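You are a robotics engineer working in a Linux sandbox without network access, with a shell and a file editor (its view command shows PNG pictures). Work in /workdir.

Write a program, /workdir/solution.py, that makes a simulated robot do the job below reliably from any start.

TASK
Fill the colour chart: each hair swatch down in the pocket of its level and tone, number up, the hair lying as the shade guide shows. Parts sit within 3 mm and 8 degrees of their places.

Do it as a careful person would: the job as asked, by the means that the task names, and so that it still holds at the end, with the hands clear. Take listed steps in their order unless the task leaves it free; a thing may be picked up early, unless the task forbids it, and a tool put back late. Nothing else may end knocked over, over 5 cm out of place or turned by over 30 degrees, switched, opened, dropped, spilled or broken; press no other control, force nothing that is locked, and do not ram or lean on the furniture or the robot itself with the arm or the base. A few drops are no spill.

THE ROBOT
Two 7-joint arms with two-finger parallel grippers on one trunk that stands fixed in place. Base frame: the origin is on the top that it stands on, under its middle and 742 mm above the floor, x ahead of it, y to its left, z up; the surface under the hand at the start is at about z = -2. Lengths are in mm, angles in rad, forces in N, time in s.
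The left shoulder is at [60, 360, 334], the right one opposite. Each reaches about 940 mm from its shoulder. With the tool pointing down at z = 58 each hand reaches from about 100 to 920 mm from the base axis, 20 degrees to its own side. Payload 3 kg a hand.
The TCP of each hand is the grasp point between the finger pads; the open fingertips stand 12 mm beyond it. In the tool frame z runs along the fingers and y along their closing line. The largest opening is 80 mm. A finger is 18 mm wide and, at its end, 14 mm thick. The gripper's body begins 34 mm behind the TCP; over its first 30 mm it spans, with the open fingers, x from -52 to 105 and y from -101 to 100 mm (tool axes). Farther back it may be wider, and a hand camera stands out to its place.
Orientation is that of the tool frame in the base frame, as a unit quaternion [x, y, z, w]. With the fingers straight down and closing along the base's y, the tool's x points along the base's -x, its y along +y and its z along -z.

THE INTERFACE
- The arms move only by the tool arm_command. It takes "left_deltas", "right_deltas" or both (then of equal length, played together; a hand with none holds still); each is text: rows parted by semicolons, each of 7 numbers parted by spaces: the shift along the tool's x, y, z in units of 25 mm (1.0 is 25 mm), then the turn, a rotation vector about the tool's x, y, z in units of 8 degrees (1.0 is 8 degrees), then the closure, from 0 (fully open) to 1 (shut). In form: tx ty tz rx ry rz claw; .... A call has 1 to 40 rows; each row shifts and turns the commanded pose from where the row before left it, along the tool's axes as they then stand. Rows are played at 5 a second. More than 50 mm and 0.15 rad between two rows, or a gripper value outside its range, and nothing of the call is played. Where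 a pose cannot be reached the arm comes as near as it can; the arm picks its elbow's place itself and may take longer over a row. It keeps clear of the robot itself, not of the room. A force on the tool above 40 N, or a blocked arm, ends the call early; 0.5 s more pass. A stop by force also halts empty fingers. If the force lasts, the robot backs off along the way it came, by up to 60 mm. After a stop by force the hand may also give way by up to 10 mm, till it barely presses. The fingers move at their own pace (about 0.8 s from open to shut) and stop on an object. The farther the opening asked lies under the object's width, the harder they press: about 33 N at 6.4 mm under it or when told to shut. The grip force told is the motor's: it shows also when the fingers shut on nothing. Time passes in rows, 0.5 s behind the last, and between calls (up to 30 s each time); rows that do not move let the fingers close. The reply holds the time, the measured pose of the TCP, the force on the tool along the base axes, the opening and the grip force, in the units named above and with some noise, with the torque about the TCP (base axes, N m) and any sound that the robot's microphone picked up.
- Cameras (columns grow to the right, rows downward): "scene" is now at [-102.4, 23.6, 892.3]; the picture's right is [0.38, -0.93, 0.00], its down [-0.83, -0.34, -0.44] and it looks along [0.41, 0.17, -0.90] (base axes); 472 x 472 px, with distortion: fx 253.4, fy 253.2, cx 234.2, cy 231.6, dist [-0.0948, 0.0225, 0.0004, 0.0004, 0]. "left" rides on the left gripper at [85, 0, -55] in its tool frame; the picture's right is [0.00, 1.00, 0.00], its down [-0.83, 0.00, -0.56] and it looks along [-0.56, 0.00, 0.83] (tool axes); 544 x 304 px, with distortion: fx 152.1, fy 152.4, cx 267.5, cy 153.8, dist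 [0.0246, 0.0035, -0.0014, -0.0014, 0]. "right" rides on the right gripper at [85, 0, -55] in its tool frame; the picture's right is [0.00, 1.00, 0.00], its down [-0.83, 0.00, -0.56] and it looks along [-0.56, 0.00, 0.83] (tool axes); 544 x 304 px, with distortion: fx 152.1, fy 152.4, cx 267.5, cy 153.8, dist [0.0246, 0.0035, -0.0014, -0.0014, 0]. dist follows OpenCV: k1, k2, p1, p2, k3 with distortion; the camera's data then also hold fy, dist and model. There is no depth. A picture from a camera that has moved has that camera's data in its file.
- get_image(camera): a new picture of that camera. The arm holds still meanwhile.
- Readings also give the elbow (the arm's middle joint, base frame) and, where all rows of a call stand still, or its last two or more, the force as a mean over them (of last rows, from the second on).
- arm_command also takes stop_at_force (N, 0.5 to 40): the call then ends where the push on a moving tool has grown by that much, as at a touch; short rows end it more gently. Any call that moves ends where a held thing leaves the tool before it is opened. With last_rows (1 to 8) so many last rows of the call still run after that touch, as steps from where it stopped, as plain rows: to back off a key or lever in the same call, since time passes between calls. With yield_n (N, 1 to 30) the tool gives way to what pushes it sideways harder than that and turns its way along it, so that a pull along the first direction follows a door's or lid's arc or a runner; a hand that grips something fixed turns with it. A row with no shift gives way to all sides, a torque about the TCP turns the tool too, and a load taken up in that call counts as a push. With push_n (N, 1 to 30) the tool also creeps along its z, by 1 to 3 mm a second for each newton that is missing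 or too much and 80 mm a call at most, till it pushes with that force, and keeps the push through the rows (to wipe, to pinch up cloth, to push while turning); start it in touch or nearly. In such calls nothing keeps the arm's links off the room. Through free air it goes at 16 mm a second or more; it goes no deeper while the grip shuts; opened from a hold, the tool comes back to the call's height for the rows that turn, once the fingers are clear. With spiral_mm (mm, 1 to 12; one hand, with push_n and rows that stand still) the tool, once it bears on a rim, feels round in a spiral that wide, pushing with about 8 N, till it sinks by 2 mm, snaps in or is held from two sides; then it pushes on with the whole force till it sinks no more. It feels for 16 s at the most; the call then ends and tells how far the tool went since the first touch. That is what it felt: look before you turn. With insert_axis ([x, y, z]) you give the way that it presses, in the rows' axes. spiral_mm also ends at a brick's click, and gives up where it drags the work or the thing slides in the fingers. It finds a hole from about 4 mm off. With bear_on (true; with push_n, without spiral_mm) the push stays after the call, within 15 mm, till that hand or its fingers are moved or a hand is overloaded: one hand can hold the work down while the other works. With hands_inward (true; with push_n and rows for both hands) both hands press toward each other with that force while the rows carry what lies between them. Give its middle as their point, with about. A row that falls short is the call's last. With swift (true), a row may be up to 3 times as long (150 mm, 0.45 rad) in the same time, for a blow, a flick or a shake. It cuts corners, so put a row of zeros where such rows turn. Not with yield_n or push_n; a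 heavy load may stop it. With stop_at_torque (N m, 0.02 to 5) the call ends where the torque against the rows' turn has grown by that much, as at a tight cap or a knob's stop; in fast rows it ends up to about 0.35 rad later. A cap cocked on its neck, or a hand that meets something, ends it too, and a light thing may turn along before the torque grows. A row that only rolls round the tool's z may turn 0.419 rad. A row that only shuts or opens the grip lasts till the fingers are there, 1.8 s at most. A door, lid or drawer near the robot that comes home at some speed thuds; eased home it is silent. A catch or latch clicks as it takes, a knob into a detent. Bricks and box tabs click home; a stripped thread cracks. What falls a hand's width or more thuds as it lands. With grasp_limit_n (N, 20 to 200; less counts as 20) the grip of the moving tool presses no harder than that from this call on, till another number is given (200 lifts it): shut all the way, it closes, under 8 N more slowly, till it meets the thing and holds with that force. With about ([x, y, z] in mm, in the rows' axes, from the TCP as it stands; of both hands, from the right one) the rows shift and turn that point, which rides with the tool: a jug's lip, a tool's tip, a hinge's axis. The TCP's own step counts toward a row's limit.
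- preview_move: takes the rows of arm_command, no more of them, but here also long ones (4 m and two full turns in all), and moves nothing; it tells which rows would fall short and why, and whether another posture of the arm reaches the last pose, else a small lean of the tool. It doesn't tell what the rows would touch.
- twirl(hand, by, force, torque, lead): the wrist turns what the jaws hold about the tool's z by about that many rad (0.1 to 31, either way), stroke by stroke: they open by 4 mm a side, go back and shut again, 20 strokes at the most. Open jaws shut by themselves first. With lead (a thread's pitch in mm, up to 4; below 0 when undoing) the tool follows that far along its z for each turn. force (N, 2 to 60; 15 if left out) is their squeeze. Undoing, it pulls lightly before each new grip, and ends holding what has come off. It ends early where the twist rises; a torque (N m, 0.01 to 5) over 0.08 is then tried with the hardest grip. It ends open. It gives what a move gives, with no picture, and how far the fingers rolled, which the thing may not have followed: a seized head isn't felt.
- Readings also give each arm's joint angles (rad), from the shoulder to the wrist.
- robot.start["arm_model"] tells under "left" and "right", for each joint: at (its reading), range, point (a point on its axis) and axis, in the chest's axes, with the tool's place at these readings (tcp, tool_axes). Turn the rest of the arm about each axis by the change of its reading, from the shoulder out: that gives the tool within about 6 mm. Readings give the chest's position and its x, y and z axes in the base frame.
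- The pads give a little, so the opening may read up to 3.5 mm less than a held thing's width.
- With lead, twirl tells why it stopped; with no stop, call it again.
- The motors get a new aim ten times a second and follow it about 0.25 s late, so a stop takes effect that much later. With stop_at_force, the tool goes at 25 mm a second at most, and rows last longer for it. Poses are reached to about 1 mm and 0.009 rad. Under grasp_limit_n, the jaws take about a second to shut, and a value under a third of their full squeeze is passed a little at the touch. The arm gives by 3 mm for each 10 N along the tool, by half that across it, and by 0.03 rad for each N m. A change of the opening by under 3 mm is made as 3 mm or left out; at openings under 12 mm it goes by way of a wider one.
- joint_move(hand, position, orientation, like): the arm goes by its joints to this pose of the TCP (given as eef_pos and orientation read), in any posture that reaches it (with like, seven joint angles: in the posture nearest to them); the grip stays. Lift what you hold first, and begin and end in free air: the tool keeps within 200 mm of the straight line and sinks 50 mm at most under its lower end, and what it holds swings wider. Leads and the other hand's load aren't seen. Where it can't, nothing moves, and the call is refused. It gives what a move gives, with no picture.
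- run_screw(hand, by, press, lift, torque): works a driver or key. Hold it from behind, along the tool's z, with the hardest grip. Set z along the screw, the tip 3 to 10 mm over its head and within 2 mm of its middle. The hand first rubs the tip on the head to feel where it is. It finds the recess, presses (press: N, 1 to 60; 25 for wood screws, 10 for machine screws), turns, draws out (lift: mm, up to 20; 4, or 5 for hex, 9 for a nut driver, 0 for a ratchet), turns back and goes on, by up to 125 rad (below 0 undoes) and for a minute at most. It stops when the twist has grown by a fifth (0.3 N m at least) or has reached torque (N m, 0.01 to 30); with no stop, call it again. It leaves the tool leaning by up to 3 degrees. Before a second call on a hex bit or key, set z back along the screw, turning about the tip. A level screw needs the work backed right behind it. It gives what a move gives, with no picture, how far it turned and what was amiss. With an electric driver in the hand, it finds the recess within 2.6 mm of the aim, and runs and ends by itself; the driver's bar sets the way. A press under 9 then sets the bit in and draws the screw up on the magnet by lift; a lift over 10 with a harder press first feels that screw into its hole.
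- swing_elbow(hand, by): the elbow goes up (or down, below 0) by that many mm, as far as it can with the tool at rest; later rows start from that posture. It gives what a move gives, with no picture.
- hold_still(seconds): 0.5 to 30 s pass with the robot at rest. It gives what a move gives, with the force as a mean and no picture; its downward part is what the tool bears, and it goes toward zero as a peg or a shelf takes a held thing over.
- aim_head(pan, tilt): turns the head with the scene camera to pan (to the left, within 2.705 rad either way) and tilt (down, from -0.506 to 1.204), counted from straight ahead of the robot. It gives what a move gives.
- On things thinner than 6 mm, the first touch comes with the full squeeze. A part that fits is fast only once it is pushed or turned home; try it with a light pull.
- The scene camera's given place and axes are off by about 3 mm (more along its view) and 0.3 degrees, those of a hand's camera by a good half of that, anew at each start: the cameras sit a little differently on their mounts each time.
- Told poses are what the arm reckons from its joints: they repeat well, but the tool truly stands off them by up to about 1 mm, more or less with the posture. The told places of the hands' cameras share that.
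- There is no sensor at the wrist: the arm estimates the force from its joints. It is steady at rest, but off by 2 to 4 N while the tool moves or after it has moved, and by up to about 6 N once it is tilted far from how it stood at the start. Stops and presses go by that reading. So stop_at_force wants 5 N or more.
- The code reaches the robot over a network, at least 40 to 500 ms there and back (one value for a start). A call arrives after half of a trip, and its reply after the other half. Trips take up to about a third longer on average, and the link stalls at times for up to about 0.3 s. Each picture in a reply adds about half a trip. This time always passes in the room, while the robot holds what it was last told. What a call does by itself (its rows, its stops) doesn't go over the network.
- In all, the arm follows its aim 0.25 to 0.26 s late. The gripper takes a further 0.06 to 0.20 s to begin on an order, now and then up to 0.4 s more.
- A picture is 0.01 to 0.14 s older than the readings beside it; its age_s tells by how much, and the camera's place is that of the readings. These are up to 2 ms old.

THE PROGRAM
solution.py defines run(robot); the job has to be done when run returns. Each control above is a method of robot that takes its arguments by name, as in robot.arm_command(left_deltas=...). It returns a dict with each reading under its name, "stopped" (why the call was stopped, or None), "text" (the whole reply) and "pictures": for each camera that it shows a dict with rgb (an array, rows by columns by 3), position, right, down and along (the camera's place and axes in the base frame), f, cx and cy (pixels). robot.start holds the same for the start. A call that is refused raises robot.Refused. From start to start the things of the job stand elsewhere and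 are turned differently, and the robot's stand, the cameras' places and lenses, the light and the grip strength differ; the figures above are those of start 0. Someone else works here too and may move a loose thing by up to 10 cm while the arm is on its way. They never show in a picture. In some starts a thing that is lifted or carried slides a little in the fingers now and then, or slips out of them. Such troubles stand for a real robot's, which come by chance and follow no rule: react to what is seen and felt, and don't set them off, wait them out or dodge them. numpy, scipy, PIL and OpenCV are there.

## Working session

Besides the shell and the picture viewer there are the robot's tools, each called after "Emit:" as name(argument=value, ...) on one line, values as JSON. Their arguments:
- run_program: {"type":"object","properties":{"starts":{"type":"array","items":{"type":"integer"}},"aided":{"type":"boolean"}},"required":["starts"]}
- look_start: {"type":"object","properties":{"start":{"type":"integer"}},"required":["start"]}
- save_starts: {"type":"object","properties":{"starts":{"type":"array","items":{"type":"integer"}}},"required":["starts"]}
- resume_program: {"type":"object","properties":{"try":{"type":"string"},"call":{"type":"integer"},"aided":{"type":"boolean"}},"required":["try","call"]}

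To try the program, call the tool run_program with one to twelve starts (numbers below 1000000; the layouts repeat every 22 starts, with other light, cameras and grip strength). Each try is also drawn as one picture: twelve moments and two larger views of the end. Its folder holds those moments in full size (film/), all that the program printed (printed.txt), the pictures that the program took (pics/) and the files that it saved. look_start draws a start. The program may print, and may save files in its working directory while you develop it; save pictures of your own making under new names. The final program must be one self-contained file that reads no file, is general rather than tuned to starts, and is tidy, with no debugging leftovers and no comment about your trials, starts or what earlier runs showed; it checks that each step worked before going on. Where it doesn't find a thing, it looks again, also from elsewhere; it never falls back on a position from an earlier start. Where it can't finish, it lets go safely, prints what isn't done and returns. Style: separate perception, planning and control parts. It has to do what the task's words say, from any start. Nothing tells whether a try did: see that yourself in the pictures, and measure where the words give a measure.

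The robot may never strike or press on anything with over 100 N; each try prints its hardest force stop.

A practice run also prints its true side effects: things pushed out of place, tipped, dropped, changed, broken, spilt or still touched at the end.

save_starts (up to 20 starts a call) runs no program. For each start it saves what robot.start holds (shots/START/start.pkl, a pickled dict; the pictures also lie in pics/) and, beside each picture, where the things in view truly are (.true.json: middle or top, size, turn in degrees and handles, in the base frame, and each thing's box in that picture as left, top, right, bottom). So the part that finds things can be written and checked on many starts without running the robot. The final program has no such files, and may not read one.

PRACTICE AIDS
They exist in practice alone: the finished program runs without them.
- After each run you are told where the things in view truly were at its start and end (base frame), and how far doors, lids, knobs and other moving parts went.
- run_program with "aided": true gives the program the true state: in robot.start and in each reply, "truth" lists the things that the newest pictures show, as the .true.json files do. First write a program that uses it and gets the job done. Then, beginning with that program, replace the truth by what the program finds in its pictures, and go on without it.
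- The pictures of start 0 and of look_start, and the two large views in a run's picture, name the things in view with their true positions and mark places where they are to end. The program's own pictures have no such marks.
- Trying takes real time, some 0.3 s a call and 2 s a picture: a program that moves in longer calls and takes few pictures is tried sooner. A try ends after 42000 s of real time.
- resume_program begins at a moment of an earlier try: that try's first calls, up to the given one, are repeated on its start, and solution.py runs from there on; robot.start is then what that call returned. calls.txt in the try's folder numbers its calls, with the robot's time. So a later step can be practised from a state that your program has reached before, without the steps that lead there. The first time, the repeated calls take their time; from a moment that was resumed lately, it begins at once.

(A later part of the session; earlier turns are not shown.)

```bash
cd /workdir/dev; sed -n 280,440p src/c_planning.py
```

```text
    tool: np.ndarray
    width: float
    opening: float
    cost: float
    tolerance: float = 2.0
    turn: float = 0.0


def tip_over(point, heading, pitch, depth):
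    """Tool pose whose fingers reach down to a point's height, their middle over it at a depth from the tips."""
    height = depth * np.cos(pitch) + 9 * abs(np.sin(pitch))
    return pose_of(point + height * UP) @ pointing_down(heading) @ pose_of(turn=(0, pitch, 0)) @ shift(z=depth - FINGERTIP)


def block_grasp(pitch, heading, clearance=RIM_HEIGHT + 1.5, aside=0.0):
    """The fingers on two faces of the block, their tips at a clearance over its base; the angles are in degrees."""
    tool = tip_over(clearance * UP, np.radians(heading), np.radians(pitch), FINGERTIP - 3) @ shift(aside)
    cost = abs(pitch) / 19 + 0.5 * (heading > 0) + 0.3 * (clearance - RIM_HEIGHT - 1.5) + abs(aside) / 5
    return Grasp(tool, BLOCK_WIDTH if heading % 180 else BLOCK_DEPTH, BLOCK_WIDTH + 12, cost)


GRASPS = [block_grasp(*angles) for angles in grid((0, -12, 12, -24, 20, -33), (-90, 90))]
SPARE_GRASPS = [block_grasp(*values) for values in np.vstack([
    grid([0], (-90, 0, 90, 180), (6.5, 11.5, 14.5), (0, -7, 7)), grid((-12, 12, -24, 20), (0, 180), [14.5], [0])])]


def fitting(grasps):
    """Those of the grasps that keep the swatch out of the palm and its hair from under the fingers."""
    def gap(grasp, points, boxes):
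        return min(box_distance(transform(inverse(grasp.tool), points), box).min() for box in boxes)

    return [grasp for grasp in grasps
            if gap(grasp, SWATCH_POINTS, HAND_BOXES) > 3 and gap(grasp, HAIR_SURFACE, finger_boxes(grasp.width)) > 0]


def carrying_grasps(pose, grasps):
    """These grasps, made from above for a swatch that lies any way up."""
    frame = inverse(pose) @ levelled(pose)
    tolerance = 2 if tilt_of(pose) < TILTED else 5
    return [replace(grasp, tool=frame @ grasp.tool, tolerance=tolerance) for grasp in grasps]


def turning_grasps(pose, floor):
    """Grasps along an overturned swatch's length, with which a swing of the wrist rolls it toward number up.

    One that lies on its side is taken by its ends; upside down, its block stands free over the hair.
    """
    local = inverse(moved(levelled(pose), (floor - levelled(pose)[2, 3]) * UP)) @ pose
    if tilt_of(pose) > np.pi - OVERTURNED:
        point, width, opening = np.array([0, -2, 10.5]), BLOCK_DEPTH, BLOCK_DEPTH + 18
    else:
        ends = transform(local, SWATCH_POINTS)[:, 1]
        point = np.array([transform(local, [(0, -20, 6)])[0, 0], (ends.min() + ends.max()) / 2, 4])
        width, opening = np.ptp(ends), np.ptp(ends) + 12
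    grasps = [Grasp(inverse(local) @ tip_over(point, heading, first, 5), width, opening, abs(first), 5, last - first)
              for heading in (0, np.pi) for first, last in itertools.permutations(TURN_PITCHES)]
    return [grasp for grasp in grasps if tilt_of(turned(pose, grasp)) < tilt_of(pose) - 0.6]


def rested(poses, height):
    """Swatch poses raised or lowered until they touch a surface."""
    lowest = transform(poses, np.vstack([corners(BLOCK_BOX), HAIR_SURFACE]))[..., 2].min(-1)
    return moved(poses, (height - lowest)[..., None] * UP)


def turned(pose, grasp):
    """How a swatch lies, in its levelled frame, when the grasp lets go of it."""
    pose = pose @ grasp.tool @ pose_of(turn=(0, grasp.turn, 0)) @ inverse(grasp.tool)
    return inverse(levelled(pose)) @ pose


def finger_offsets(opening):
    return (-opening / 2 - 6, opening / 2 + 6) if opening else (0,)


@functools.cache
def pushers(direction, opening):
    """Ways to set the shut fingers, or one of the open ones, behind a swatch to push it in a direction of its frame."""
    ahead = np.array([np.cos(direction), np.sin(direction), 0])
    outline = np.vstack([swatch_points(5) * (1, 1, share) for share in (0.3, 1)])
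    angles = np.radians(grid((0, -15, -24, 20, 35), (-90, 90), (0, -25, 25)))
    grasps = []
    for side, (pitch, flank, slant) in itertools.product(finger_offsets(opening), angles):
        tool = tip_over(np.array([0, -10, 2]), direction + flank + slant, pitch, 6.4) @ shift(y=side)
        tools = moved(tool, -np.arange(15, 90, 1.5)[:, None] * ahead)
        local = transform(inverse(tools), outline)
        clear = np.min([box_distance(local, box).min(1) for box in finger_boxes(opening)], 0) > RUN_UP
        cost = 2 * abs(pitch) + abs(slant) + 0.5 * (opening > 0) + 3 * (ahead[1] > 0.85)
        grasps += [Grasp(tool, 0, opening, cost) for tool in tools[clear][:1]]
    return grasps


@functools.cache
def draggers(direction, opening):
    """Ways to set a fingertip on top of the block, a little behind its middle, to draw it in a direction."""
    point = np.array([-3 * np.cos(direction), -3 * np.sin(direction), BLOCK_HEIGHT])
    angles = np.radians(grid(range(0, 360, 20), (0, -15, 15, -26, 30, -35, 44, 52)))
    tools = moved(pointing_down(angles[:, 0]), point) @ pose_of(turn=angles[:, 1:] * (0, 1, 0))
    return [Grasp(tool @ shift(9 * np.sign(pitch), side, -FINGERTIP), 0, opening, 2 * abs(pitch) + 0.5 * (opening > 0))
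            for side in finger_offsets(opening) for tool, pitch in zip(tools, angles[:, 1])]


def squeezed(held, grasp):
    """A swatch's pose in the tool's frame once the closing fingers have centred and aligned it."""
    error = held @ grasp.tool
    return pose_of(place_of(error) * (1, 0, 1), turn_between(np.eye(4), error) * (0, 1, 0)) @ inverse(grasp.tool)


def tools_for(swatches, grasps):
    """The tool's pose for each grasp (columns) at each swatch pose (rows)."""
    return np.reshape(swatches, (-1, 1, 4, 4)) @ np.array([grasp.tool for grasp in grasps])


def visit_costs(room, swatches, grasps, opening=None):
    """Cost of coming down with each grasp to each swatch pose and going up again."""
    tools = tools_for(swatches, grasps).reshape(-1, 4, 4)
    opening = opening or grasps[0].opening
    costs = room.judge(tools, opening)
    able = np.isfinite(costs)
    if able.any():
        costs[able] = np.maximum(costs[able], room.judge(moved(tools[able], LIFT * UP), opening))
    return costs.reshape(-1, len(grasps))


@dataclass
class Move:
    """One handling of a swatch: how it is taken and where it is left."""

    cost: float
    kind: str = None
    swatch: Swatch = None
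    hand: str = None
    grasp: Grasp = None
    target: np.ndarray = None


def cheapest(moves):
    return min([Move(np.inf), *moves], key=lambda move: move.cost)


class Planner:
    """Chooses what to do next, with which hand and from where to look."""

    def __init__(self, arms, scene):
        self.arms, self.scene = arms, scene
        self.failures = {hand: [] for hand in HANDS}
        self.seating = {}
        self.rests = {hand: self.rest_pose(arm) for hand, arm in arms.items()}
        self.rest_joints = {hand: arm.solve(self.rests[hand][None])[0][0] for hand, arm in arms.items()}

    def rest_pose(self, arm):
        poses = arm.rest_poses()
        return poses[np.minimum(self.scene.table.wall_distance(place_of(poses)), 125).argmax()]

    def room(self, hand, without=None, other_joints=None, also=()):
        other = other_hand(hand)
        swatches = [swatch.pose for swatch in self.scene.swatches if swatch is not without] + list(also)
        joints = self.rest_joints[other] if other_joints is None else other_joints
        return Room(self.arms[hand], self.arms[other], joints, self.scene, swatches)
```

```bash
cd /workdir/dev; cat src/d_control.py src/e_job.py | head -330
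```

```text
# ----------------------------------------------------------------------------
# Control
# ----------------------------------------------------------------------------

MOST_ROWS = 40
TOUCH_FORCE = 8.0
SEATING_FORCE = 12.0
SEAT_TOLERANCE = 1.5
PAD_GIVE = 0.8
DRAG_PRESS = 2.0
POSTURE_STEP = 0.3


class Setback(Exception):
    """A step didn't turn out as it should."""


class Hand:
    """One arm with its gripper and its camera."""

    def __init__(self, robot, name, readings):
        self.robot, self.name, self.readings = robot, name, readings
        self.aim = self.tool
        self.opening = FULL_OPENING
        self.mount, self.blur = np.eye(4), 0.8

    def reading(self, key):
        return np.array(self.readings[f"{self.name}_{key}"], float)

    @property
    def tool(self):
        return pose_of(self.reading("eef_pos"), Rotation.from_quat(self.reading("orientation")).as_rotvec())

    @property
    def joints(self):
        return self.reading("joint angles")

    @property
    def width(self):
        return float(self.reading("gripper_width"))

    def look(self):
        view = View(self.robot.get_image(camera=self.name)["pictures"][self.name], self.mount, self.blur)
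        view.hide_gripper(self.tool, self.width)
        return view

    def deltas(self, poses):
        rows = []
        for before, after in zip([self.aim, *poses], poses):
            row = (*place_of(inverse(before) @ after) / 25, *np.degrees(turn_between(before, after)) / 8, 1 - self.opening / FULL_OPENING)
            rows.append(" ".join(f"{value:.5f}" for value in row))
        return {f"{self.name}_deltas": "; ".join(rows)}

    def can_follow(self, poses):
        some = np.unique(np.linspace(0, len(poses) - 1, MOST_ROWS).round().astype(int))
        return "fall short" not in self.robot.preview_move(**self.deltas(poses[some]))["text"]

    def follow(self, poses, **options):
        """Move through the poses, one to a row; tells whether nothing stopped the arm."""
        for first in range(0, len(poses), MOST_ROWS):
            part = poses[first:first + MOST_ROWS]
            self.readings.update(self.robot.arm_command(**self.deltas(part), **options))
            if self.readings["stopped"] or "out of reach" in self.readings["text"]:
                self.aim = self.tool
                return False
            self.aim = part[-1]
        return True

    def travel(self, poses):
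        """Follow a route through free air, where the measured pose also tells of the commanded one."""
        arrived = self.follow(poses)
        error = place_of(self.tool) - place_of(self.aim)
        self.aim = moved(self.aim, 0.6 * error) @ pose_of(turn=0.3 * turn_between(self.aim, self.tool))
        return arrived

    def move(self, goal, step=5.0, force=TOUCH_FORCE):
        """Go in a straight line, but stop at a touch."""
        return self.follow(straight_line(self.aim, goal, step), stop_at_force=force)

    def descend(self, goal, last, step=2.0):
        """Come straight down on a pose, in short rows over the last mm; tells whether nothing was met."""
        above = moved(goal, last * UP)
        return self.follow(np.vstack([straight_line(self.aim, above, 5), straight_line(above, goal, step)]), stop_at_force=TOUCH_FORCE)

    def reach_down(self, goal):
        """Come down beside a swatch; tells whether the fingers got there."""
        return self.descend(goal, BLOCK_HEIGHT) or self.height_over(goal) < 3

    def touch_down(self, goal, doubt):
        """Come down until something bears the tool; tells whether that was within the doubt of the goal's height."""
        return not self.descend(moved(goal, -(doubt + 3) * UP), 2 * doubt + 4, 1.5) and self.height_over(goal) < doubt

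    def height_over(self, pose):
        return self.tool[2, 3] - pose[2, 3]

    def seat(self, goal, grasp):
        """Lower the held block into its pocket, feeling for it if need be; tells whether it went in."""
        above = moved(goal, (RIM_HEIGHT + 2) * UP)
        if self.descend(above, 4):
            self.settle(above)
            self.move(moved(self.aim, -(self.height_over(goal) + 3) * UP), 1.6, SEATING_FORCE)
        tolerance = SEAT_TOLERANCE
        if tolerance < self.height_over(goal) < 2 * RIM_HEIGHT and self.holds(grasp):
            self.follow([self.aim] * 2, push_n=TOUCH_FORCE, spiral_mm=4, insert_axis=(-self.aim[2, :3]).tolist())
            self.aim = self.tool
            if "it sank" in str(self.readings["stopped"]):
                tolerance = RIM_HEIGHT
        return self.height_over(goal) < tolerance and self.holds(grasp)

    def push(self, way):
        """Push what lies before the fingers along the table and draw back from it; tells how far that went."""
        start, ahead = place_of(self.tool), RUN_UP * unit(way)
        self.move(moved(self.aim, way + ahead), 4.0)
        self.move(moved(self.aim, -ahead))
        return (place_of(self.tool) - start) * (1, 1, 0)

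    def drag(self, way):
        """Press lightly on what the fingertip touches and take it along; tells how far that went."""
        start = place_of(self.tool)
        self.follow([moved(self.aim, -DRAG_PRESS * UP)])
        self.move(moved(self.aim, way), 4.0, SEATING_FORCE)
        return (place_of(self.tool) - start) * (1, 1, 0)

    def holds(self, grasp):
        return abs(self.width + PAD_GIVE - grasp.width) < grasp.tolerance

    def rise(self, height):
        return self.follow(straight_line(self.aim, moved(self.aim, height * UP), 12))

    def settle(self, goal):
        """Take out what is left between the measured pose and the goal."""
        for _ in range(3):
            error = place_of(goal) - place_of(self.tool)
            if length(error[:2]) < 0.35:
                break
            self.move(moved(self.aim, error))

    def grip(self, opening, limit=200):
        self.opening = opening
        self.follow([self.aim], grasp_limit_n=limit)

    def take_posture(self, joints):
        """Swing the arm into a posture, in steps so small that the tool stays where it is."""
        position, orientation = self.reading("eef_pos").tolist(), self.reading("orientation").tolist()
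        change = abs(self.joints - joints).max()
        if change > 0.1:
            with contextlib.suppress(self.robot.Refused):
                for like in np.linspace(self.joints, joints, int(change / POSTURE_STEP) + 2)[1:].tolist():
                    self.readings.update(self.robot.joint_move(hand=self.name, position=position, orientation=orientation, like=like))
                    self.aim = self.tool


# ----------------------------------------------------------------------------
# The job
# ----------------------------------------------------------------------------

MOST_ROUNDS = 6
MOST_HANDLINGS = 16
CLOSE_LOOK, WIDE_LOOK = 65.0, 160.0


class Job:
    """Finds the chart and the swatches and puts them in one by one, checking each step."""

    def __init__(self, robot):
        self.robot = robot
        readings = dict(robot.start)
        chest = pose_of(readings["chest position"], Rotation.from_matrix(np.transpose(readings["chest axes"])).as_rotvec())
        self.arms = {name: Arm(readings["arm_model"][name], chest) for name in HANDS}
        self.hands = {name: Hand(robot, name, readings) for name in HANDS}
        self.scene = self.planner = None
        self.active = None
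        self.held = None
        self.handlings = collections.Counter()

    # Getting about

    def go(self, name, goal, beyond=()):
        """Take a hand to a pose by a clear route, provided that it can go on to the poses beyond."""
        if self.active not in (None, name):
            self.park()
        hand = self.hands[name]
        room = self.planner.room(name, other_joints=self.hands[other_hand(name)].joints)
        ways = routes(room, hand.tool, hand.joints, goal, max(hand.width, hand.opening), self.held)
        for route, postures in itertools.islice(ways, 3):
            tools = np.array([*route, *beyond])
            postures = np.vstack([postures[:-1], room.arm.solve(tools[len(route) - 1:])[0]])
            self.mind_elbow(hand, room, tools, postures)
            if hand.can_follow(tools[1:]):
                break
        else:
            raise Setback("there is no clear way")
        self.active = name
        while len(tools) > len(beyond) + 1:
            count = np.clip(safe_stretch(room, hand.joints, tools, postures), 1, len(tools) - len(beyond) - 1)
            if not hand.travel(tools[1:count + 1]):
                raise Setback("the arm was stopped on its way")
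            tools, postures = tools[count:], postures[count:]
            self.mind_elbow(hand, room, tools, postures)

    @staticmethod
    def mind_elbow(hand, room, tools, postures):
        if safe_stretch(room, hand.joints, tools, postures) < len(tools) - 1:
            hand.take_posture(postures[0])

    def park(self, name=None):
        """Bring a hand, by default the working one, to its rest."""
        name = name or self.active
        if name is not None:
            self.go(name, self.planner.rests[name])
            self.hands[name].take_posture(self.planner.rest_joints[name])
            self.active = None

    # Looking

    def picture(self, name):
        view = self.hands[name].look() if name in HANDS else View(self.robot.get_image(camera=name)["pictures"][name])
        view.hide_balls(POST_BALLS)
        for hand, arm in self.arms.items():
            view.hide_balls(np.vstack([arm.hull(self.hands[hand].joints) + (0, 0, 0, 10), arm.foot]))
        return view

    def overviews(self):
        yield View(self.robot.start["pictures"]["scene"])
        for pan in (0.0, 0.5, -0.5):
            self.robot.aim_head(pan=pan, tilt=1.1)
            yield self.picture("scene")

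    def take_in(self, view):
        """Find the table, the chart and its guide in an overview; tells whether they show."""
        pose = self.scene.chart.pose if self.scene else find_chart_outline(view)
        guide = None if pose is None else find_guide(view, Chart(pose))
        if guide is not None:
            chart = self.scene.chart if self.scene else Chart(pose)
            self.scene = Scene(find_table(view, chart), chart, guide)
            self.planner = Planner(self.arms, self.scene)
        return guide is not None

    def find_scene(self):
        for view in self.overviews():
            self.scene = None
            if self.take_in(view):
                for name in HANDS:
                    self.park(name)
                if any([self.study_chart(name) for name in HANDS]) and self.take_in(view):
                    return
        raise Setback("the chart and its guide weren't found")

    def study_chart(self, name):
        """Locate the chart exactly, read which pocket takes which shade and learn how this hand's camera sits."""
        hand, views = self.hands[name], []
        hand.mount = np.eye(4)
        first = Hand(self.robot, name, self.robot.start)
        hand.mount = find_camera_mount([View(self.robot.start["pictures"][name]), hand.look()], [first.tool, hand.tool])
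        for tool in self.planner.chart_outlooks():
            with contextlib.suppress(Setback):
                self.go(name, tool)
                views.append(self.picture(name))
                chart = read_chart(views, self.scene.chart.pose)
                if chart is not None:
                    hand.blur = find_blur(views[-1], chart)
                    lean, chart.pose = find_camera_lean(views[-1], hand.tool, chart)
                    hand.mount = hand.mount @ lean
                    self.scene.chart = chart
                    return True
        return False

    def look_at(self, point, height=CLOSE_LOOK, earlier=()):
        """A picture of a place from nearby, if there is a way there, and the swatches whose numbers it shows."""
        point = np.r_[point[:2], self.scene.chart.floor([point]) + BLOCK_HEIGHT]
        tools = {name: hand.tool for name, hand in self.hands.items()}
        for name, tool in self.planner.outlooks(point, height, tools, earlier):
            with contextlib.suppress(Setback):
                self.go(name, tool)
                view = self.picture(name)
                return view, self.scene.note(view, point, 170)
        return None, []

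    def inspect(self, point):
        """While a swatch is lacking, look at a place from several sides, also for one that doesn't lie number up."""
        views = []
        for _ in range(4):
            if self.scene.lacking():
                views += filter(None, self.look_at(point, CLOSE_LOOK + 10, views)[:1])
        if self.scene.lacking() and len(views) > 2:
            self.scene.note_shape(views, point)

    def recheck(self, swatches):
        """Look at each of these swatches again, and forget those that aren't there."""
        while swatches:
            first, place = swatches[0], block_middle(swatches[0].pose)
            seen = self.look_at(place)[1] if first.shade else []
            if first not in seen:
                self.scene.forget(first)
                self.inspect(place)
            swatches = [swatch for swatch in swatches[1:] if swatch not in seen]

    def follow_up(self, spots, look):
        """While swatches are lacking, look at the spots that no known one explains, the nearest first."""
        scene = self.scene
        while scene.lacking():
            spots = [spot for spot in spots if not scene.near(spot, 20)]
            if not spots:
                return
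            here = place_of(self.hands[self.active].tool if self.active else scene.chart.pose)
            nearest = min(spots, key=lambda spot: length(spot - here))
            look(nearest)
            spots = [spot for spot in spots if length(spot - nearest) > 30]

    def search_near(self, point):
        """Look on the table round a place for lacking swatches; gives the wide picture, if one was taken."""
        view = self.look_at(point, WIDE_LOOK)[0] if self.scene.lacking() else None
        if view:
            whole, partial = ([spot for spot in spots if length(spot - point) < 250] for spots in self.scene.spots(view))
            for look, spots in itertools.product((self.look_at, self.inspect), (whole, partial)):
                self.follow_up(spots, look)
        return view

    def search(self):
        """Look for lacking swatches where something shows from afar, then on the chart, then where little shows."""
        scene = self.scene
        self.park()
        views = [self.picture(name) for name in ("scene", *HANDS)]
        whole, partial = (sum(spots, []) for spots in zip(*map(scene.spots, views)))
        for spots, look in ((whole, self.look_at), (partial, self.look_at), (whole, self.inspect)):
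            self.follow_up(spots, look)
        on_chart = transform(scene.chart.pose, grid((-105, -22, 61), (-140, -66, 8, 82), [0]))
        tried = []
        for point in on_chart:
            if scene.lacking():
```

```bash
cd /workdir/dev; cat src/d_control.py src/e_job.py | tail -n +331; cat ex10.py; cat dbg.py; cat ev.sh rep.sh
```

```text
                tried.append(scene.least_seen(views, tried))
                views += filter(None, [self.search_near(tried[-1])])
                self.inspect(point)

    def trace(self, swatch, name):
        """See where a swatch that this hand has just moved has come to lie."""
        expected, swatch.sharpness = swatch.pose, 0.0
        seen = self.scene.note(self.picture(name), block_middle(expected), 30)
        if swatch not in seen or not swatch.lies_at(expected, 2.5, TILTED):
            self.recheck([swatch])
            self.search_near(block_middle(expected))

    # Handling

    def hover(self, move, beyond=()):
        """Stand over the swatch and see exactly where it lies."""
        hand, swatch, planned = self.hands[move.hand], move.swatch, replace(move.swatch)
        hand.opening = move.grasp.opening
        tool = swatch.pose @ move.grasp.tool
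        views = []
        for stand in self.planner.stands_over(move) if swatch.shade else ():
            self.go(move.hand, stand, [moved(tool, LIFT * UP), tool, *beyond])
            view = self.picture(move.hand)
            if swatch in self.scene.note(view, place_of(swatch.pose), 30 if views else 120):
                views.append(view)
            elif legible(view, swatch.pose, 0.05):
                views = []
        if not views:
            views = [self.confirm(swatch)] if swatch.shade else []
            self.go(move.hand, moved(tool, LIFT * UP), [tool, *beyond])
        if views:
            swatch.pose = locate_swatch(views, swatch)
        change = levelled(swatch.pose) @ inverse(levelled(planned.pose))
        if swatch.shade != planned.shade or swatch.level < planned.level or not planned.lies_at(change @ planned.pose, 7, 0.15):
            raise Setback(f"{swatch} isn't as it was thought to be")
        swatch.pose = change @ planned.pose

    def confirm(self, swatch):
        """A picture that shows the swatch where it is believed to lie."""
        view, seen = self.look_at(place_of(swatch.pose))
        if swatch not in seen:
            self.scene.forget(swatch)
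            raise Setback(f"{swatch} isn't where it was thought to be")
        return view

    def reach_down(self, move):
        hand, swatch = self.hands[move.hand], move.swatch
        tool = swatch.pose @ move.grasp.tool
        if self.planner.room(move.hand, swatch).finger_slack(tool[None], hand.opening)[0] < -FINGER_MARGIN:
            raise Setback(f"there is no room for the fingers at {swatch}")
        if not hand.reach_down(tool):
            raise Setback(f"the fingers met something at {swatch}")

    def pick(self, move):
        hand, swatch = self.hands[move.hand], move.swatch
        self.reach_down(move)
        hand.grip(0, 20 if move.grasp.turn else 200)
        if not hand.holds(move.grasp):
            hand.grip(max(move.grasp.opening, min(hand.width + RELEASE_GAP, FULL_OPENING)))
            raise Setback(f"the fingers missed {swatch}")
        self.held = squeezed(inverse(hand.tool) @ swatch.pose, move.grasp)
        self.scene.forget(swatch)
        hand.rise(LIFT)
        self.check_hold(move)

    def check_hold(self, move):
        if not self.hands[move.hand].holds(move.grasp):
            raise Setback(f"{move.swatch} has slipped")

    def release(self, move, pose, opening, height):
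        """Let go of the held swatch, which is then to lie at the pose, rise clear of it and look."""
        hand, swatch = self.hands[move.hand], move.swatch
        hand.grip(opening)
        self.held, swatch.pose = None, pose
        self.scene.swatches.append(swatch)
        hand.rise(height)
        self.trace(swatch, move.hand)

    def insert(self, move):
        scene, hand, shade = self.scene, self.hands[move.hand], move.swatch.shade
        self.hover(move)
        if scene.seated(move.swatch):
            return
        self.pick(move)
        height = LIFT - BOARD_HEIGHT
        for _ in range(2):
            tool = move.target @ inverse(self.held)
            self.go(move.hand, moved(tool, height * UP), [tool])
            self.check_hold(move)
            view = self.picture(move.hand)
            self.held = find_held(view, hand.tool, self.held, shade)
            view.hide_swatch(hand.tool @ self.held)
            pocket = locate_pocket(view, scene.chart, shade, scene.filled())
            if hand.seat(pocket @ inverse(self.held), move.grasp):
                self.release(move, pocket, BLOCK_WIDTH + RELEASE_GAP, height)
                break
            hand.rise(height)
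            self.check_hold(move)
        if shade not in scene.filled():
            raise Setback(f"{move.swatch} didn't go into its pocket")

    def relay(self, move):
        self.hover(move)
        self.pick(move)
        self.lay_down(move)

    def lay_down(self, move):
        hand, tool = self.hands[move.hand], move.target @ inverse(self.held)
        self.go(move.hand, moved(tool, LIFT * UP), [tool])
        hand.touch_down(tool, 4 if move.swatch.level else 10)
        self.release(move, move.target, max(move.grasp.opening, hand.width + RELEASE_GAP), LIFT)

    def slide(self, move):
        hand, swatch = self.hands[move.hand], move.swatch
        way = place_of(move.target) - place_of(swatch.pose)
        self.hover(move, [move.target @ move.grasp.tool])
        start = swatch.pose
        if move.kind == "push":
            self.reach_down(move)
            swatch.pose = moved(start, hand.push(way))
        elif hand.touch_down(start @ move.grasp.tool, 5):
            swatch.pose = moved(start, hand.drag(way))
        hand.rise(LIFT)
        self.trace(swatch, move.hand)
        if any(other.lies_at(start, 15, 0.3) for other in self.scene.swatches):
            raise Setback(f"{swatch} hardly moved")

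    def recover(self, move):
        """After a setback: get clear, lay down what is still held, and see how things lie where it happened."""
        scene, hand = self.scene, self.hands[move.hand]
        hand.rise(max(0, scene.chart.table + FINGERTIP + LIFT - hand.aim[2, 3]))
        place = block_middle(move.swatch.pose if self.held is None else hand.tool @ self.held)
        if self.held is None or hand.width > 3:
            self.planner.note_failure(move)
        if self.held is not None:
            self.empty_hand(move, place)
        self.recheck(scene.near(place, 30))
        self.inspect(place)
        self.search_near(place)

    def empty_hand(self, move, place):
        hand = self.hands[move.hand]
        if hand.width > 3:
            for way in self.planner.lay_downs(move.hand, move.swatch, move.grasp, place)[:30:3]:
                with contextlib.suppress(Setback):
                    if self.held is not None and hand.width > 3:
                        self.lay_down(way)
        self.let_go()

    def let_go(self):
        """Set down right here whatever is still held."""
        if self.held is not None and self.hands[self.active].width > 3:
            hand = self.hands[self.active]
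            hand.move(moved(hand.aim, (self.scene.chart.table + FINGERTIP - hand.aim[2, 3]) * UP), 2.5)
            hand.grip(min(hand.width + RELEASE_GAP, FULL_OPENING))
            hand.rise(LIFT)
        self.held = None

    # The whole

    def survey(self):
        """Bring what is known up to date."""
        self.recheck(list(self.scene.swatches))
        if self.scene.lacking():
            self.search()

    def work_off(self):
        """Handle the swatches for as long as there is a way to and none gets lost."""
        scene = self.scene
        lacking = scene.lacking()
        while scene.lacking() <= lacking:
            self.recheck(scene.doubles())
            swatches = [swatch for swatch in scene.swatches if self.handlings[swatch.shade] < MOST_HANDLINGS]
            move = self.planner.next_move(swatches, self.active)
            if move.kind is None:
                return
            self.handlings[move.swatch.shade] += 1
            try:
                {"insert": self.insert, "relay": self.relay, "push": self.slide, "drag": self.slide}[move.kind](move)
            except Setback as setback:
                print(f"Setback: {setback}.")
                self.recover(move)

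    def fill_chart(self):
        self.find_scene()
        self.survey()
        for _ in range(MOST_ROUNDS):
            if self.undone():
                self.work_off()
                self.survey()

    def undone(self):
        return [shade for shade in SHADES if not self.scene or shade not in self.scene.filled()]


def run(robot):
    job = Job(robot)
    for step in (job.fill_chart, job.let_go, job.park):
        try:
            step()
        except (Setback, robot.Refused) as trouble:
            print(f"Stopped: {trouble}.")
    print(f"Not in their pockets: {', '.join(job.undone())}." if job.undone() else "All swatches are in their pockets.")


def true_list(job,name):
    job.picture(name);return [t for t in DBG['truth'] if t['name']=='hair swatch']
def _run(robot):
    job=Job(robot);job.find_scene();key=round(robot.start['pictures']['scene']['position'][0],1)
    rng=np.random.default_rng(int(abs(key)*10));sc,pl=job.scene,job.planner;job.survey();n=[0,0];pick=job.pick
    def bad_pick(m):
        pick(m);n[0]+=m.kind=='insert'
        if m.kind!='insert' or n[0]<4 or n[1]>=8 or rng.random()<.5: return
        n[1]+=1;hand=job.hands[m.hand];room=pl.room(m.hand)
        for _ in range(400):
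            x=rng.uniform(-90,90) if n[1]%3 else rng.choice([-1,1])*rng.uniform(100,260)
            roll=rng.choice([0,.45,-.45])
            P=sc.chart.pose@level_pose(x,rng.uniform(-120,110),LIFT+12*(roll!=0),rng.normal(0,.8));T=P@inverse(job.held)@pose_of(turn=rng.normal(0,.12,3)+(roll,0,0))
            if np.isfinite(room.judge(T[None],20)[0]): break
        job.go(m.hand,T);hand.grip(26);hand.grip(0)
        T=true_list(job,m.hand);_p('DROP',[(t['centre'],t['yaw'],t['tilt']) for t in T if t['tilt']>2])
        raise Setback('dropped on purpose')
    job.pick=bad_pick
    for _ in range(MOST_ROUNDS):
        if job.undone(): job.work_off();job.survey()
    job.park();print('Not in',job.undone())


# ---- debug wrapper ----
import time, pickle, traceback
np.set_printoptions(suppress=True,precision=2,linewidth=220)
LOG=[];DBG={'truth':[]}
def _p(*a): print('%6.1f'%DBG['job'].hands['left'].readings['clock'],*a)
def _pp(P): return '%s %.1f'%(place_of(P).round(1),np.degrees(yaw_of(P)))+(' tilt %.0f'%np.degrees(tilt_of(P)) if tilt_of(P)>.02 else '')
def _wrap(cls,name,after=None,before=None):
    f=getattr(cls,name)
    def g(self,*a,**k):
        if before: before(self,*a,**k)
        r=f(self,*a,**k)
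        if after: after(self,r,*a,**k)
        return r
    setattr(cls,name,g)
class _R:
    def __init__(s,r): s.r=r;s.start=r.start;s.Refused=r.Refused;s.n=0
    def __getattr__(s,k):
        f=getattr(s.r,k)
        def g(**a):
            r=f(**a);s.n+=1
            if k=='get_image':
                DBG['truth']=r.get('truth',[]);c=a['camera'];j=DBG['job'];h=j.hands.get(c)
                LOG.append(dict(n=s.n,cam=c,truth=DBG['truth'],tool=h and h.tool,width=h and h.width,mount=h and h.mount,blur=h and h.blur,phase=DBG.get('phase'),chart=j.scene and j.scene.chart.pose,guide=j.scene and j.scene.guide,notes=[]))
            if k=='preview_move' and 'short' in r['text']: _p('   PREVIEW',r['text'][:170],'...',r['text'][-130:])
            if k=='arm_command' and (r['stopped'] or 'out of reach' in r['text']):
                h=[x for x in HANDS if x+'_deltas' in a][0];_p('   STOP #%d'%s.n,(r['stopped'] or r['text'][r['text'].index('out of reach'):])[:130],r[h+'_eef_pos'],r[h+'_ft_force'],r[h+'_gripper_width'])
            if 'spiral_mm' in a: _p('   SPIRAL',[x[-22:] for x in r['text'].split('\n') if 'first touch' in x])
            if k=='joint_move': _p('   posture',a['hand'],np.array(a['position']),DBG['job'].hands[a['hand']].joints[2],'->',r[a['hand']+'_joint angles'][2],round(a['like'][2],2),r['stopped'] or '')
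            return r
        return g
def _move(self,m):
    DBG['phase']=m.kind;_p('#%d'%self.robot.n,m.kind.upper(),m.swatch.shade,m.hand,'cost %.1f'%m.cost,_pp(m.swatch.pose),'h%d p%d'%(np.degrees(heading_and_lean(m.grasp.tool)[0]).round(),np.degrees(np.arcsin(m.grasp.tool[2,0])).round()),'' if m.kind=='insert' else 'op%d turn%d '%(m.grasp.opening,np.degrees(m.grasp.turn))+_pp(m.target))
for _k in ('insert','relay','slide'): _wrap(Job,_k,before=_move)
_wrap(Job,'look_at',before=lambda s,p,h=0,e=():(DBG.update(phase='look'),_p('#%d'%s.robot.n,'look',p.round(),h,len(e) or '')))
_wrap(Job,'search',before=lambda s:_p('SEARCH',s.scene.lacking()),after=lambda s,r:_p('search done',s.scene.lacking(),len(s.scene.swatches)))
_wrap(Job,'study_chart',lambda s,r,n:_p('chart',n,r,_pp(s.scene.chart.pose),s.scene.chart.levels,s.scene.chart.tones,'blur %.1f'%s.hands[n].blur,'mount',place_of(s.hands[n].mount),np.degrees(turn_between(np.eye(4),s.hands[n].mount))))
_wrap(Job,'find_scene',lambda s,r:_p('guide',_pp(s.scene.guide@shift(0,96.5)),[(t['centre'],t['yaw']) for l in LOG for t in l['truth'] if t['name']!='hair swatch'][:1]))
_wrap(Hand,'seat',lambda s,r,g,*a:_p('   seat',r,(place_of(s.tool)-place_of(g))@g[:3,:3],'F',s.reading('ft_force'),s.width))
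_fn=find_numbers
def find_numbers(view,*a):
    t=time.time();R=_fn(view,*a);LOG[-1]['notes']+=[('read',r.pose,r.scores,r.sharpness) for r in R]
    _p('   read',' '.join('%s(%.2f/%.1f/%.1f)'%(r.shade,r.scores.max(),r.sharpness,-np.sort(r.evidence)[-2]) for r in R),'%.1fs'%(time.time()-t));return R
_fh=find_held
def find_held(view,tool,held,shade,*a):
    P=tool@held;F=refine(P,(.5,3,3,.15,.01,.02),number_clues([view],shade));r=_fh(view,tool,held,shade,*a);LOG[-1]['notes'].append(('held',held,shade,r))
    _p('   held',place_of(inverse(P)@F),np.degrees(turn_between(P,F)),clue_scores(number_clues([view],shade),P),clue_scores(number_clues([view],shade),F),'' if r is held else 'LOST' if r is None else ('SLID',place_of(inverse(held)@r),np.degrees(turn_between(held,r))));return r
_fs=find_shape
def find_shape(*a):
    r=_fs(*a);_p('   SHAPE',None if r is None else _pp(r));LOG[-1]['notes'].append(('shape',r));return r
_wrap(Hand,'grip',lambda s,r,o,*a:o or _p('   grip',s.width))
_lp=locate_pocket
def locate_pocket(view,chart,shade,filled):
    r=_lp(view,chart,shade,filled);LOG[-1]['notes'].append(('pocket',r,shade,set(filled)));_p('   pocket',place_of(inverse(chart.pocket(shade))@r));return r
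_wrap(Job,'__init__',lambda s,r,*a:DBG.update(job=s))
_run=run
def run(robot):
    t=time.process_time()
    try: _run(_R(robot))
    except Exception: print(traceback.format_exc())
    pickle.dump(LOG,open('log.pkl','wb'));print('cpu %.0f'%(time.process_time()-t),'pics',len(LOG));print(' '*2300+'.')
_wrap(Job,'trace',lambda s,r,*a:[_p('   TRUE',[(t['centre'],t['yaw'],t['tilt']) for t in T]) for T in [[t for t in DBG['truth'] if t['name']=='hair swatch' and t['tilt']>2]] if T])
#!/bin/bash
# ev.sh run start [from] [lines]
grep -E 'RELAY|PUSH|DRAG|DROP|SHAPE|Setback|SEARCH|passed its|left the tool|blocked|Error|seat False|grip' /workdir/runs/$(printf %03d $1)_start$2/printed.txt | grep -v 'grip 19\.[0-6]\|grip 0.0\|on purpose' | sed 's/^ *[0-9.]* *//; s/stopped in row//; s/; the command[^[]*/ /; s/\.0\([], ,)]\)/\1/g; s/  */ /g; s/\[ /[/g; s/an overturned swatch/OV/; s/Setback: /!/; s/\([0-9][0-9]\)\.[0-9] /\1 /g' | cut -c1-150 | tail -n +${3:-1} | head -${4:-60}
#!/bin/bash
# rep.sh run [start]
for d in /workdir/runs/$(printf %03d $1)_start${2:-*}; do f=$d/printed.txt
echo "== $(basename $d) L$(( ${d##*start} % 22 )) ins $(grep -c INSERT $f) push $(grep -c PUSH $f) drag $(grep -c DRAG $f) relay $(grep -c RELAY $f) spiral $(grep -c SPIRAL $f) looks $(grep -c ' look ' $f) post $(grep -c posture $f) prev $(grep -c PREVIEW $f) slid $(grep -c SLID $f) | $(grep '^cpu' $f) | $(grep '^All\|^Not in' $f)"
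awk '/INSERT|DRAG|PUSH|RELAY/{m=$0} /^Setback|^Stopped|Error|passed its|blocked|left the tool|out of reach|seat False/{if(m!="")print m; m=""; print "      " $0}' $f | sed 's/stopped in row//; s/; the command[^[]*/ /; s/  */ /g' | cut -c1-170 | head -${3:-14}
done
```

```bash
cd /workdir/dev; grep -n -A22 '#335 RELAY' /workdir/runs/017_start3/printed.txt | cut -c1-260; sed -n 345,352p /workdir/runs/017_start3/calls.txt | cut -c1-300
```

```text
169: 623.5 #335 RELAY 10.1 right cost 5.2 [ 444.5 -245.9   -5.7] -178.2 h0 p12 op32 turn0 [ 444.7 -246.3   -5.4] -180.0
170- 623.5    posture left [462.3 279.7  65.5] 0.695 -> 0.496 0.47 
171- 626.7    posture left [462.3 279.7  65.5] 0.496 -> 0.265 0.24 
172- 628.1    posture left [462.3 279.7  65.5] 0.265 -> 0.014 0.02 
173- 636.7    posture left [368.2 390.6 494.4] 0.18 -> 0.002 -0.0 
174- 642.5    read 8.4(0.99/1.5/1.7) 10.1(0.99/1.9/4.1) 8.3(0.98/2.0/3.7) 1.5s
175- 646.4    read 10.1(0.97/1.4/1.0) 0.3s
176- 651.2    STOP #349 stopped in row 1 (right hand): the force on the tool passed its limit at 40 N (the readings are from after the stop); the commande [445.9, -245.2, 22.8] [0.7, -0.1, 1.7] 15.0
177- 652.5    grip 15.0
178- 655.7    STOP #353 stopped in row 15 (right hand): the force on the tool changed by as much as was asked; the commanded pose now lies on the row's li [446.5, -246.2, 22.9] [0.2, -0.1, 0.4] 15.0
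179- 662.5    read 10.1(0.97/1.4/1.3) 0.3s
180-R 12.0 0.0 14.5 0.0  ok [-1.1 -0.7 -1.1] -0
181- 662.5 #356 RELAY 8.1 left cost 6.3 [464.3 195.5  -6.7] 44.8 h90 p0 op32 turn0 [462.4 194.5  -5.4] 45.0
182- 672.8    read 8.1(0.99/2.0/3.8) 6.4(1.00/1.9/3.9) 1.4s
183- 676.5    read 8.1(0.99/1.2/1.0) 0.5s
184- 682.6    grip 19.1
185- 685.9    STOP #370 stopped in row 13 (left hand): the force on the tool changed by as much as was asked; the commanded pose now lies on the row's lin [467.4, 189.9, 21.7] [1.3, -0.3, 0.3] 19.1
186- 692.4    read 8.1(0.99/1.2/1.1) 0.5s
187-R 0.0 90.0 14.5 -7.0  ok [0.4 0.3 0.5] -0
188- 692.4 #373 RELAY 4.3 left cost 4.0 [407.5  40.    5.3] -83.0 h-90 p0 op32 turn0 [ 505.2 -191.2   -5.4] 135.0
189- 697.6    read 6.4(0.99/1.4/1.6) 4.3(0.99/2.2/7.5) 2.2s
190- 702.3    read 4.3(0.99/1.1/2.0) 0.4s
191- 708.5    grip 19.3
345 645.1 s preview_move
346 646.4 s arm_command
347 646.8 s get_image
348 651.2 s arm_command
349 652.5 s arm_command
350 654.1 s arm_command
351 654.6 s preview_move
352 655.7 s arm_command
```

```bash
cd /workdir/dev; cat src/a_geometry.py; sed -n 262,281p src/c_planning.py
```

```text
"""Fill the colour chart: every hair swatch into the pocket of its level and tone.

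Parts of this file: geometry, perception, planning, control and the job itself.
Poses are 4 x 4 matrices in the base frame; lengths are in mm and angles in rad.
Table, chart, guide and swatch frames have x to the right of their print, y away from
the reader and z up. A swatch's origin is under the middle of its block, and its
hair points along -y.
"""
import collections
import contextlib
import functools
import itertools
from dataclasses import dataclass, replace

import cv2
import numpy as np
from scipy import ndimage
from scipy.optimize import least_squares, linear_sum_assignment
from scipy.sparse.csgraph import dijkstra
from scipy.spatial.transform import Rotation

# ----------------------------------------------------------------------------
# Geometry
# ----------------------------------------------------------------------------

HANDS = ("left", "right")
LEVELS = ("4", "6", "8", "10")
TONES = (".1", ".3", ".4", ".6")
SHADES = tuple(level + tone for tone in TONES for level in LEVELS)

BLOCK_WIDTH, BLOCK_DEPTH, BLOCK_HEIGHT = 20.0, 16.0, 18.0
BLOCK_BOX = ((-10, -8, 0), (10, 8, BLOCK_HEIGHT))
HAIR_BOX = ((-12.5, -48, 0), (12.5, -8, 14))
SWATCH_BOX = ((-10, -46, 0), (10, 8, BLOCK_HEIGHT))
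BLOCK_MIDDLE = np.array([0, 0, BLOCK_HEIGHT / 2])
# Elliptic sections of the hair: y, height of the middle, half width and half thickness.
HAIR_SECTIONS = np.array([(-9, 11, 7, 3), (-18, 10.5, 8.8, 2.8), (-27, 8.5, 10.5, 2.4), (-36, 6, 11.7, 2), (-45, 3, 12.3, 1.4)])

BOARD_HEIGHT, RIM_HEIGHT = 10.0, 5.0
COLUMN_X = 46.0 * np.array([-1.5, -0.5, 0.5, 1.5])
ROW_Y = 69.0 * np.array([1.5, 0.5, -0.5, -1.5])
BOARD_BOX = ((-148.5, -181, 0), (104, 122.5, BOARD_HEIGHT))
TABS_BOX = ((-167, -26, 0), (122, -4, 5))

GUIDE_WIDTH, GUIDE_DEPTH, GUIDE_HEIGHT = 420.0, 193.0, 265.0
GUIDE_BOX = ((-GUIDE_WIDTH / 2, 0, 0), (GUIDE_WIDTH / 2, GUIDE_DEPTH, GUIDE_HEIGHT))

SIDE_GAP, DESK_CLUTTER = 35.0, 250.0

FINGERTIP = 12.4
FULL_OPENING = 80.0
CAMERA_PLACE = (85.0, 0.0, -55.0)
ARM_PLATES = (((-110, 255, -15), (165, 465, 0)), ((-110, -465, -15), (165, -255, 0)))
POST_FOOT_BOX = ((-55, -55, 0), (55, 55, 55))
POST_PLATE = ((-120, -28, 87), (87, 28, 105))

UP = np.array([0.0, 0.0, 1.0])


def other_hand(hand):
    return HANDS[1 - HANDS.index(hand)]


def pose_of(position=(0, 0, 0), turn=(0, 0, 0)):
    """Pose from a position and a rotation vector; both may be stacks."""
    position, turn = np.broadcast_arrays(np.asarray(position, float), np.asarray(turn, float))
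    stack = position.shape[:-1]
    pose = np.zeros(stack + (4, 4))
    pose[..., :3, :3] = Rotation.from_rotvec(turn.reshape(-1, 3).copy()).as_matrix().reshape(stack + (3, 3))
    pose[..., :3, 3] = position
    pose[..., 3, 3] = 1
    return pose


def shift(x=0.0, y=0.0, z=0.0):
    return pose_of((x, y, z))


def level_pose(x, y, z, yaw):
    x, y, z, yaw = np.broadcast_arrays(x, y, z, yaw)
    return pose_of(np.stack([x, y, z], -1), yaw[..., None] * UP)


def moved(pose, by):
    """The pose shifted along the base axes."""
    return pose_of(by) @ pose


def inverse(pose):
    return np.linalg.inv(pose)


def place_of(pose):
    return pose[..., :3, 3]


def yaw_of(pose):
    return np.arctan2(pose[1, 0] - pose[0, 1], pose[0, 0] + pose[1, 1])


def tilt_of(pose):
    return np.arccos(np.clip(pose[..., 2, 2], -1, 1))


def transform(pose, points):
    """Points (n, 3) of a frame, or of a stack of frames, in the frame above."""
    return np.asarray(points, float) @ np.swapaxes(pose[..., :3, :3], -1, -2) + pose[..., None, :3, 3]


def turn_between(a, b):
    """Rotation vector, in a's axes, that turns pose a into pose b."""
    return Rotation.from_matrix(a[:3, :3].T @ b[:3, :3]).as_rotvec()


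def straight_line(start, goal, step):
    """Evenly spaced poses after the start, up to the goal."""
    way, turn = place_of(goal) - place_of(start), turn_between(start, goal)
    shares = np.linspace(0, 1, int(max(length(way) / step, length(turn) / 0.1)) + 2)[1:, None]
    return moved(start @ pose_of(turn=shares * turn), shares * way)


def length(vectors):
    return np.linalg.norm(vectors, axis=-1)


def unit(vectors):
    return vectors / (length(vectors)[..., None] + 1e-9)


def wrapped(angle):
    return (angle + np.pi) % (2 * np.pi) - np.pi


def grid(*axes):
    """All combinations of the given values, one to a row."""
    return np.stack(np.meshgrid(*axes, indexing="ij"), -1).reshape(-1, len(axes)).astype(float)


def span(reach, step):
    """Values from -reach to reach that include zero."""
    return step * np.arange(-int(reach / step + 1e-6), int(reach / step + 1e-6) + 1)


def corners(box, margin=0.0):
    return grid(*zip(np.subtract(box[0], margin), np.add(box[1], margin)))


def box_distance(points, box):
    """Signed distance of points from an axis-parallel box."""
    beyond = np.maximum(np.subtract(box[0], points), np.subtract(points, box[1]))
    return length(np.maximum(beyond, 0)) + np.minimum(beyond.max(-1), 0)


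def block_middle(pose):
    return transform(pose, [BLOCK_MIDDLE])[..., 0, :]


def levelled(pose):
    """Pose of a level swatch that has its block and its length where this one has them."""
    along = pose[:2, 1] if abs(pose[2, 1]) < 0.85 else pose[:2, 0]
    return level_pose(*block_middle(pose) - BLOCK_MIDDLE, np.arctan2(-along[0], along[1]))


@dataclass
class Table:
    """The table top's middle and half sizes. Walls stand behind it and to its left."""

    pose: np.ndarray
    half: np.ndarray

    def margins(self, points):
        """How far points lie inside the left, far, right and near edges."""
        x, y, _ = np.moveaxis(transform(inverse(self.pose), points), -1, 0)
        return np.array([self.half[0] + x, self.half[1] - y, self.half[0] - x, self.half[1] + y])

    def edge_distance(self, points):
        return self.margins(points).min(0)

    def wall_distance(self, points):
        """Distance from the walls and from whatever stands on the desk to the right."""
        left, far, right, _ = self.margins(points)
        return np.minimum.reduce([left + SIDE_GAP, far, np.maximum(right + 2 * SIDE_GAP, points[..., 2] - DESK_CLUTTER)])


@dataclass
class Chart:
    """The chart's pose (origin on the table, under the pockets' middle) and its headings."""

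    pose: np.ndarray
    levels: tuple = LEVELS
    tones: tuple = TONES

    @property
    def table(self):
        return self.pose[2, 3]

    def seat(self, shade):
        """Where a swatch belongs, in the chart's frame."""
        level, tone = shade[:-2], shade[-2:]
        return shift(COLUMN_X[self.levels.index(level)], ROW_Y[self.tones.index(tone)], BOARD_HEIGHT)

    def pocket(self, shade):
        return self.pose @ self.seat(shade)

    def floor(self, points):
        """Height of the board or the table under each point."""
        local = transform(inverse(self.pose), points) * (1, 1, 0)
        return self.table + BOARD_HEIGHT * (box_distance(local + UP, BOARD_BOX) < 0)


        """Cost of standing at each tool pose: infinite where the arm can't."""
        costs = np.full(len(tools), np.inf)
        fingers = self.finger_slack(tools, opening)
        able = np.flatnonzero(fingers > 0)
        if len(able):
            joints, reached = self.arm.solve(tools[able])
            body = self.body_slack(tools[able], joints)
            cost = self.arm.strain(joints) + np.maximum(0, 15 - body) / 8 + self.intrusion(tools[able]) / 2
            costs[able] = np.where(reached & (body > 0), cost, np.inf)
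        return costs


@dataclass(eq=False)
class Grasp:
    """The tool's pose in a swatch's frame, the width it meets there and the opening to come with.

    turn is how far the tool pitches before it lets go again.
    """

    tool: np.ndarray
```

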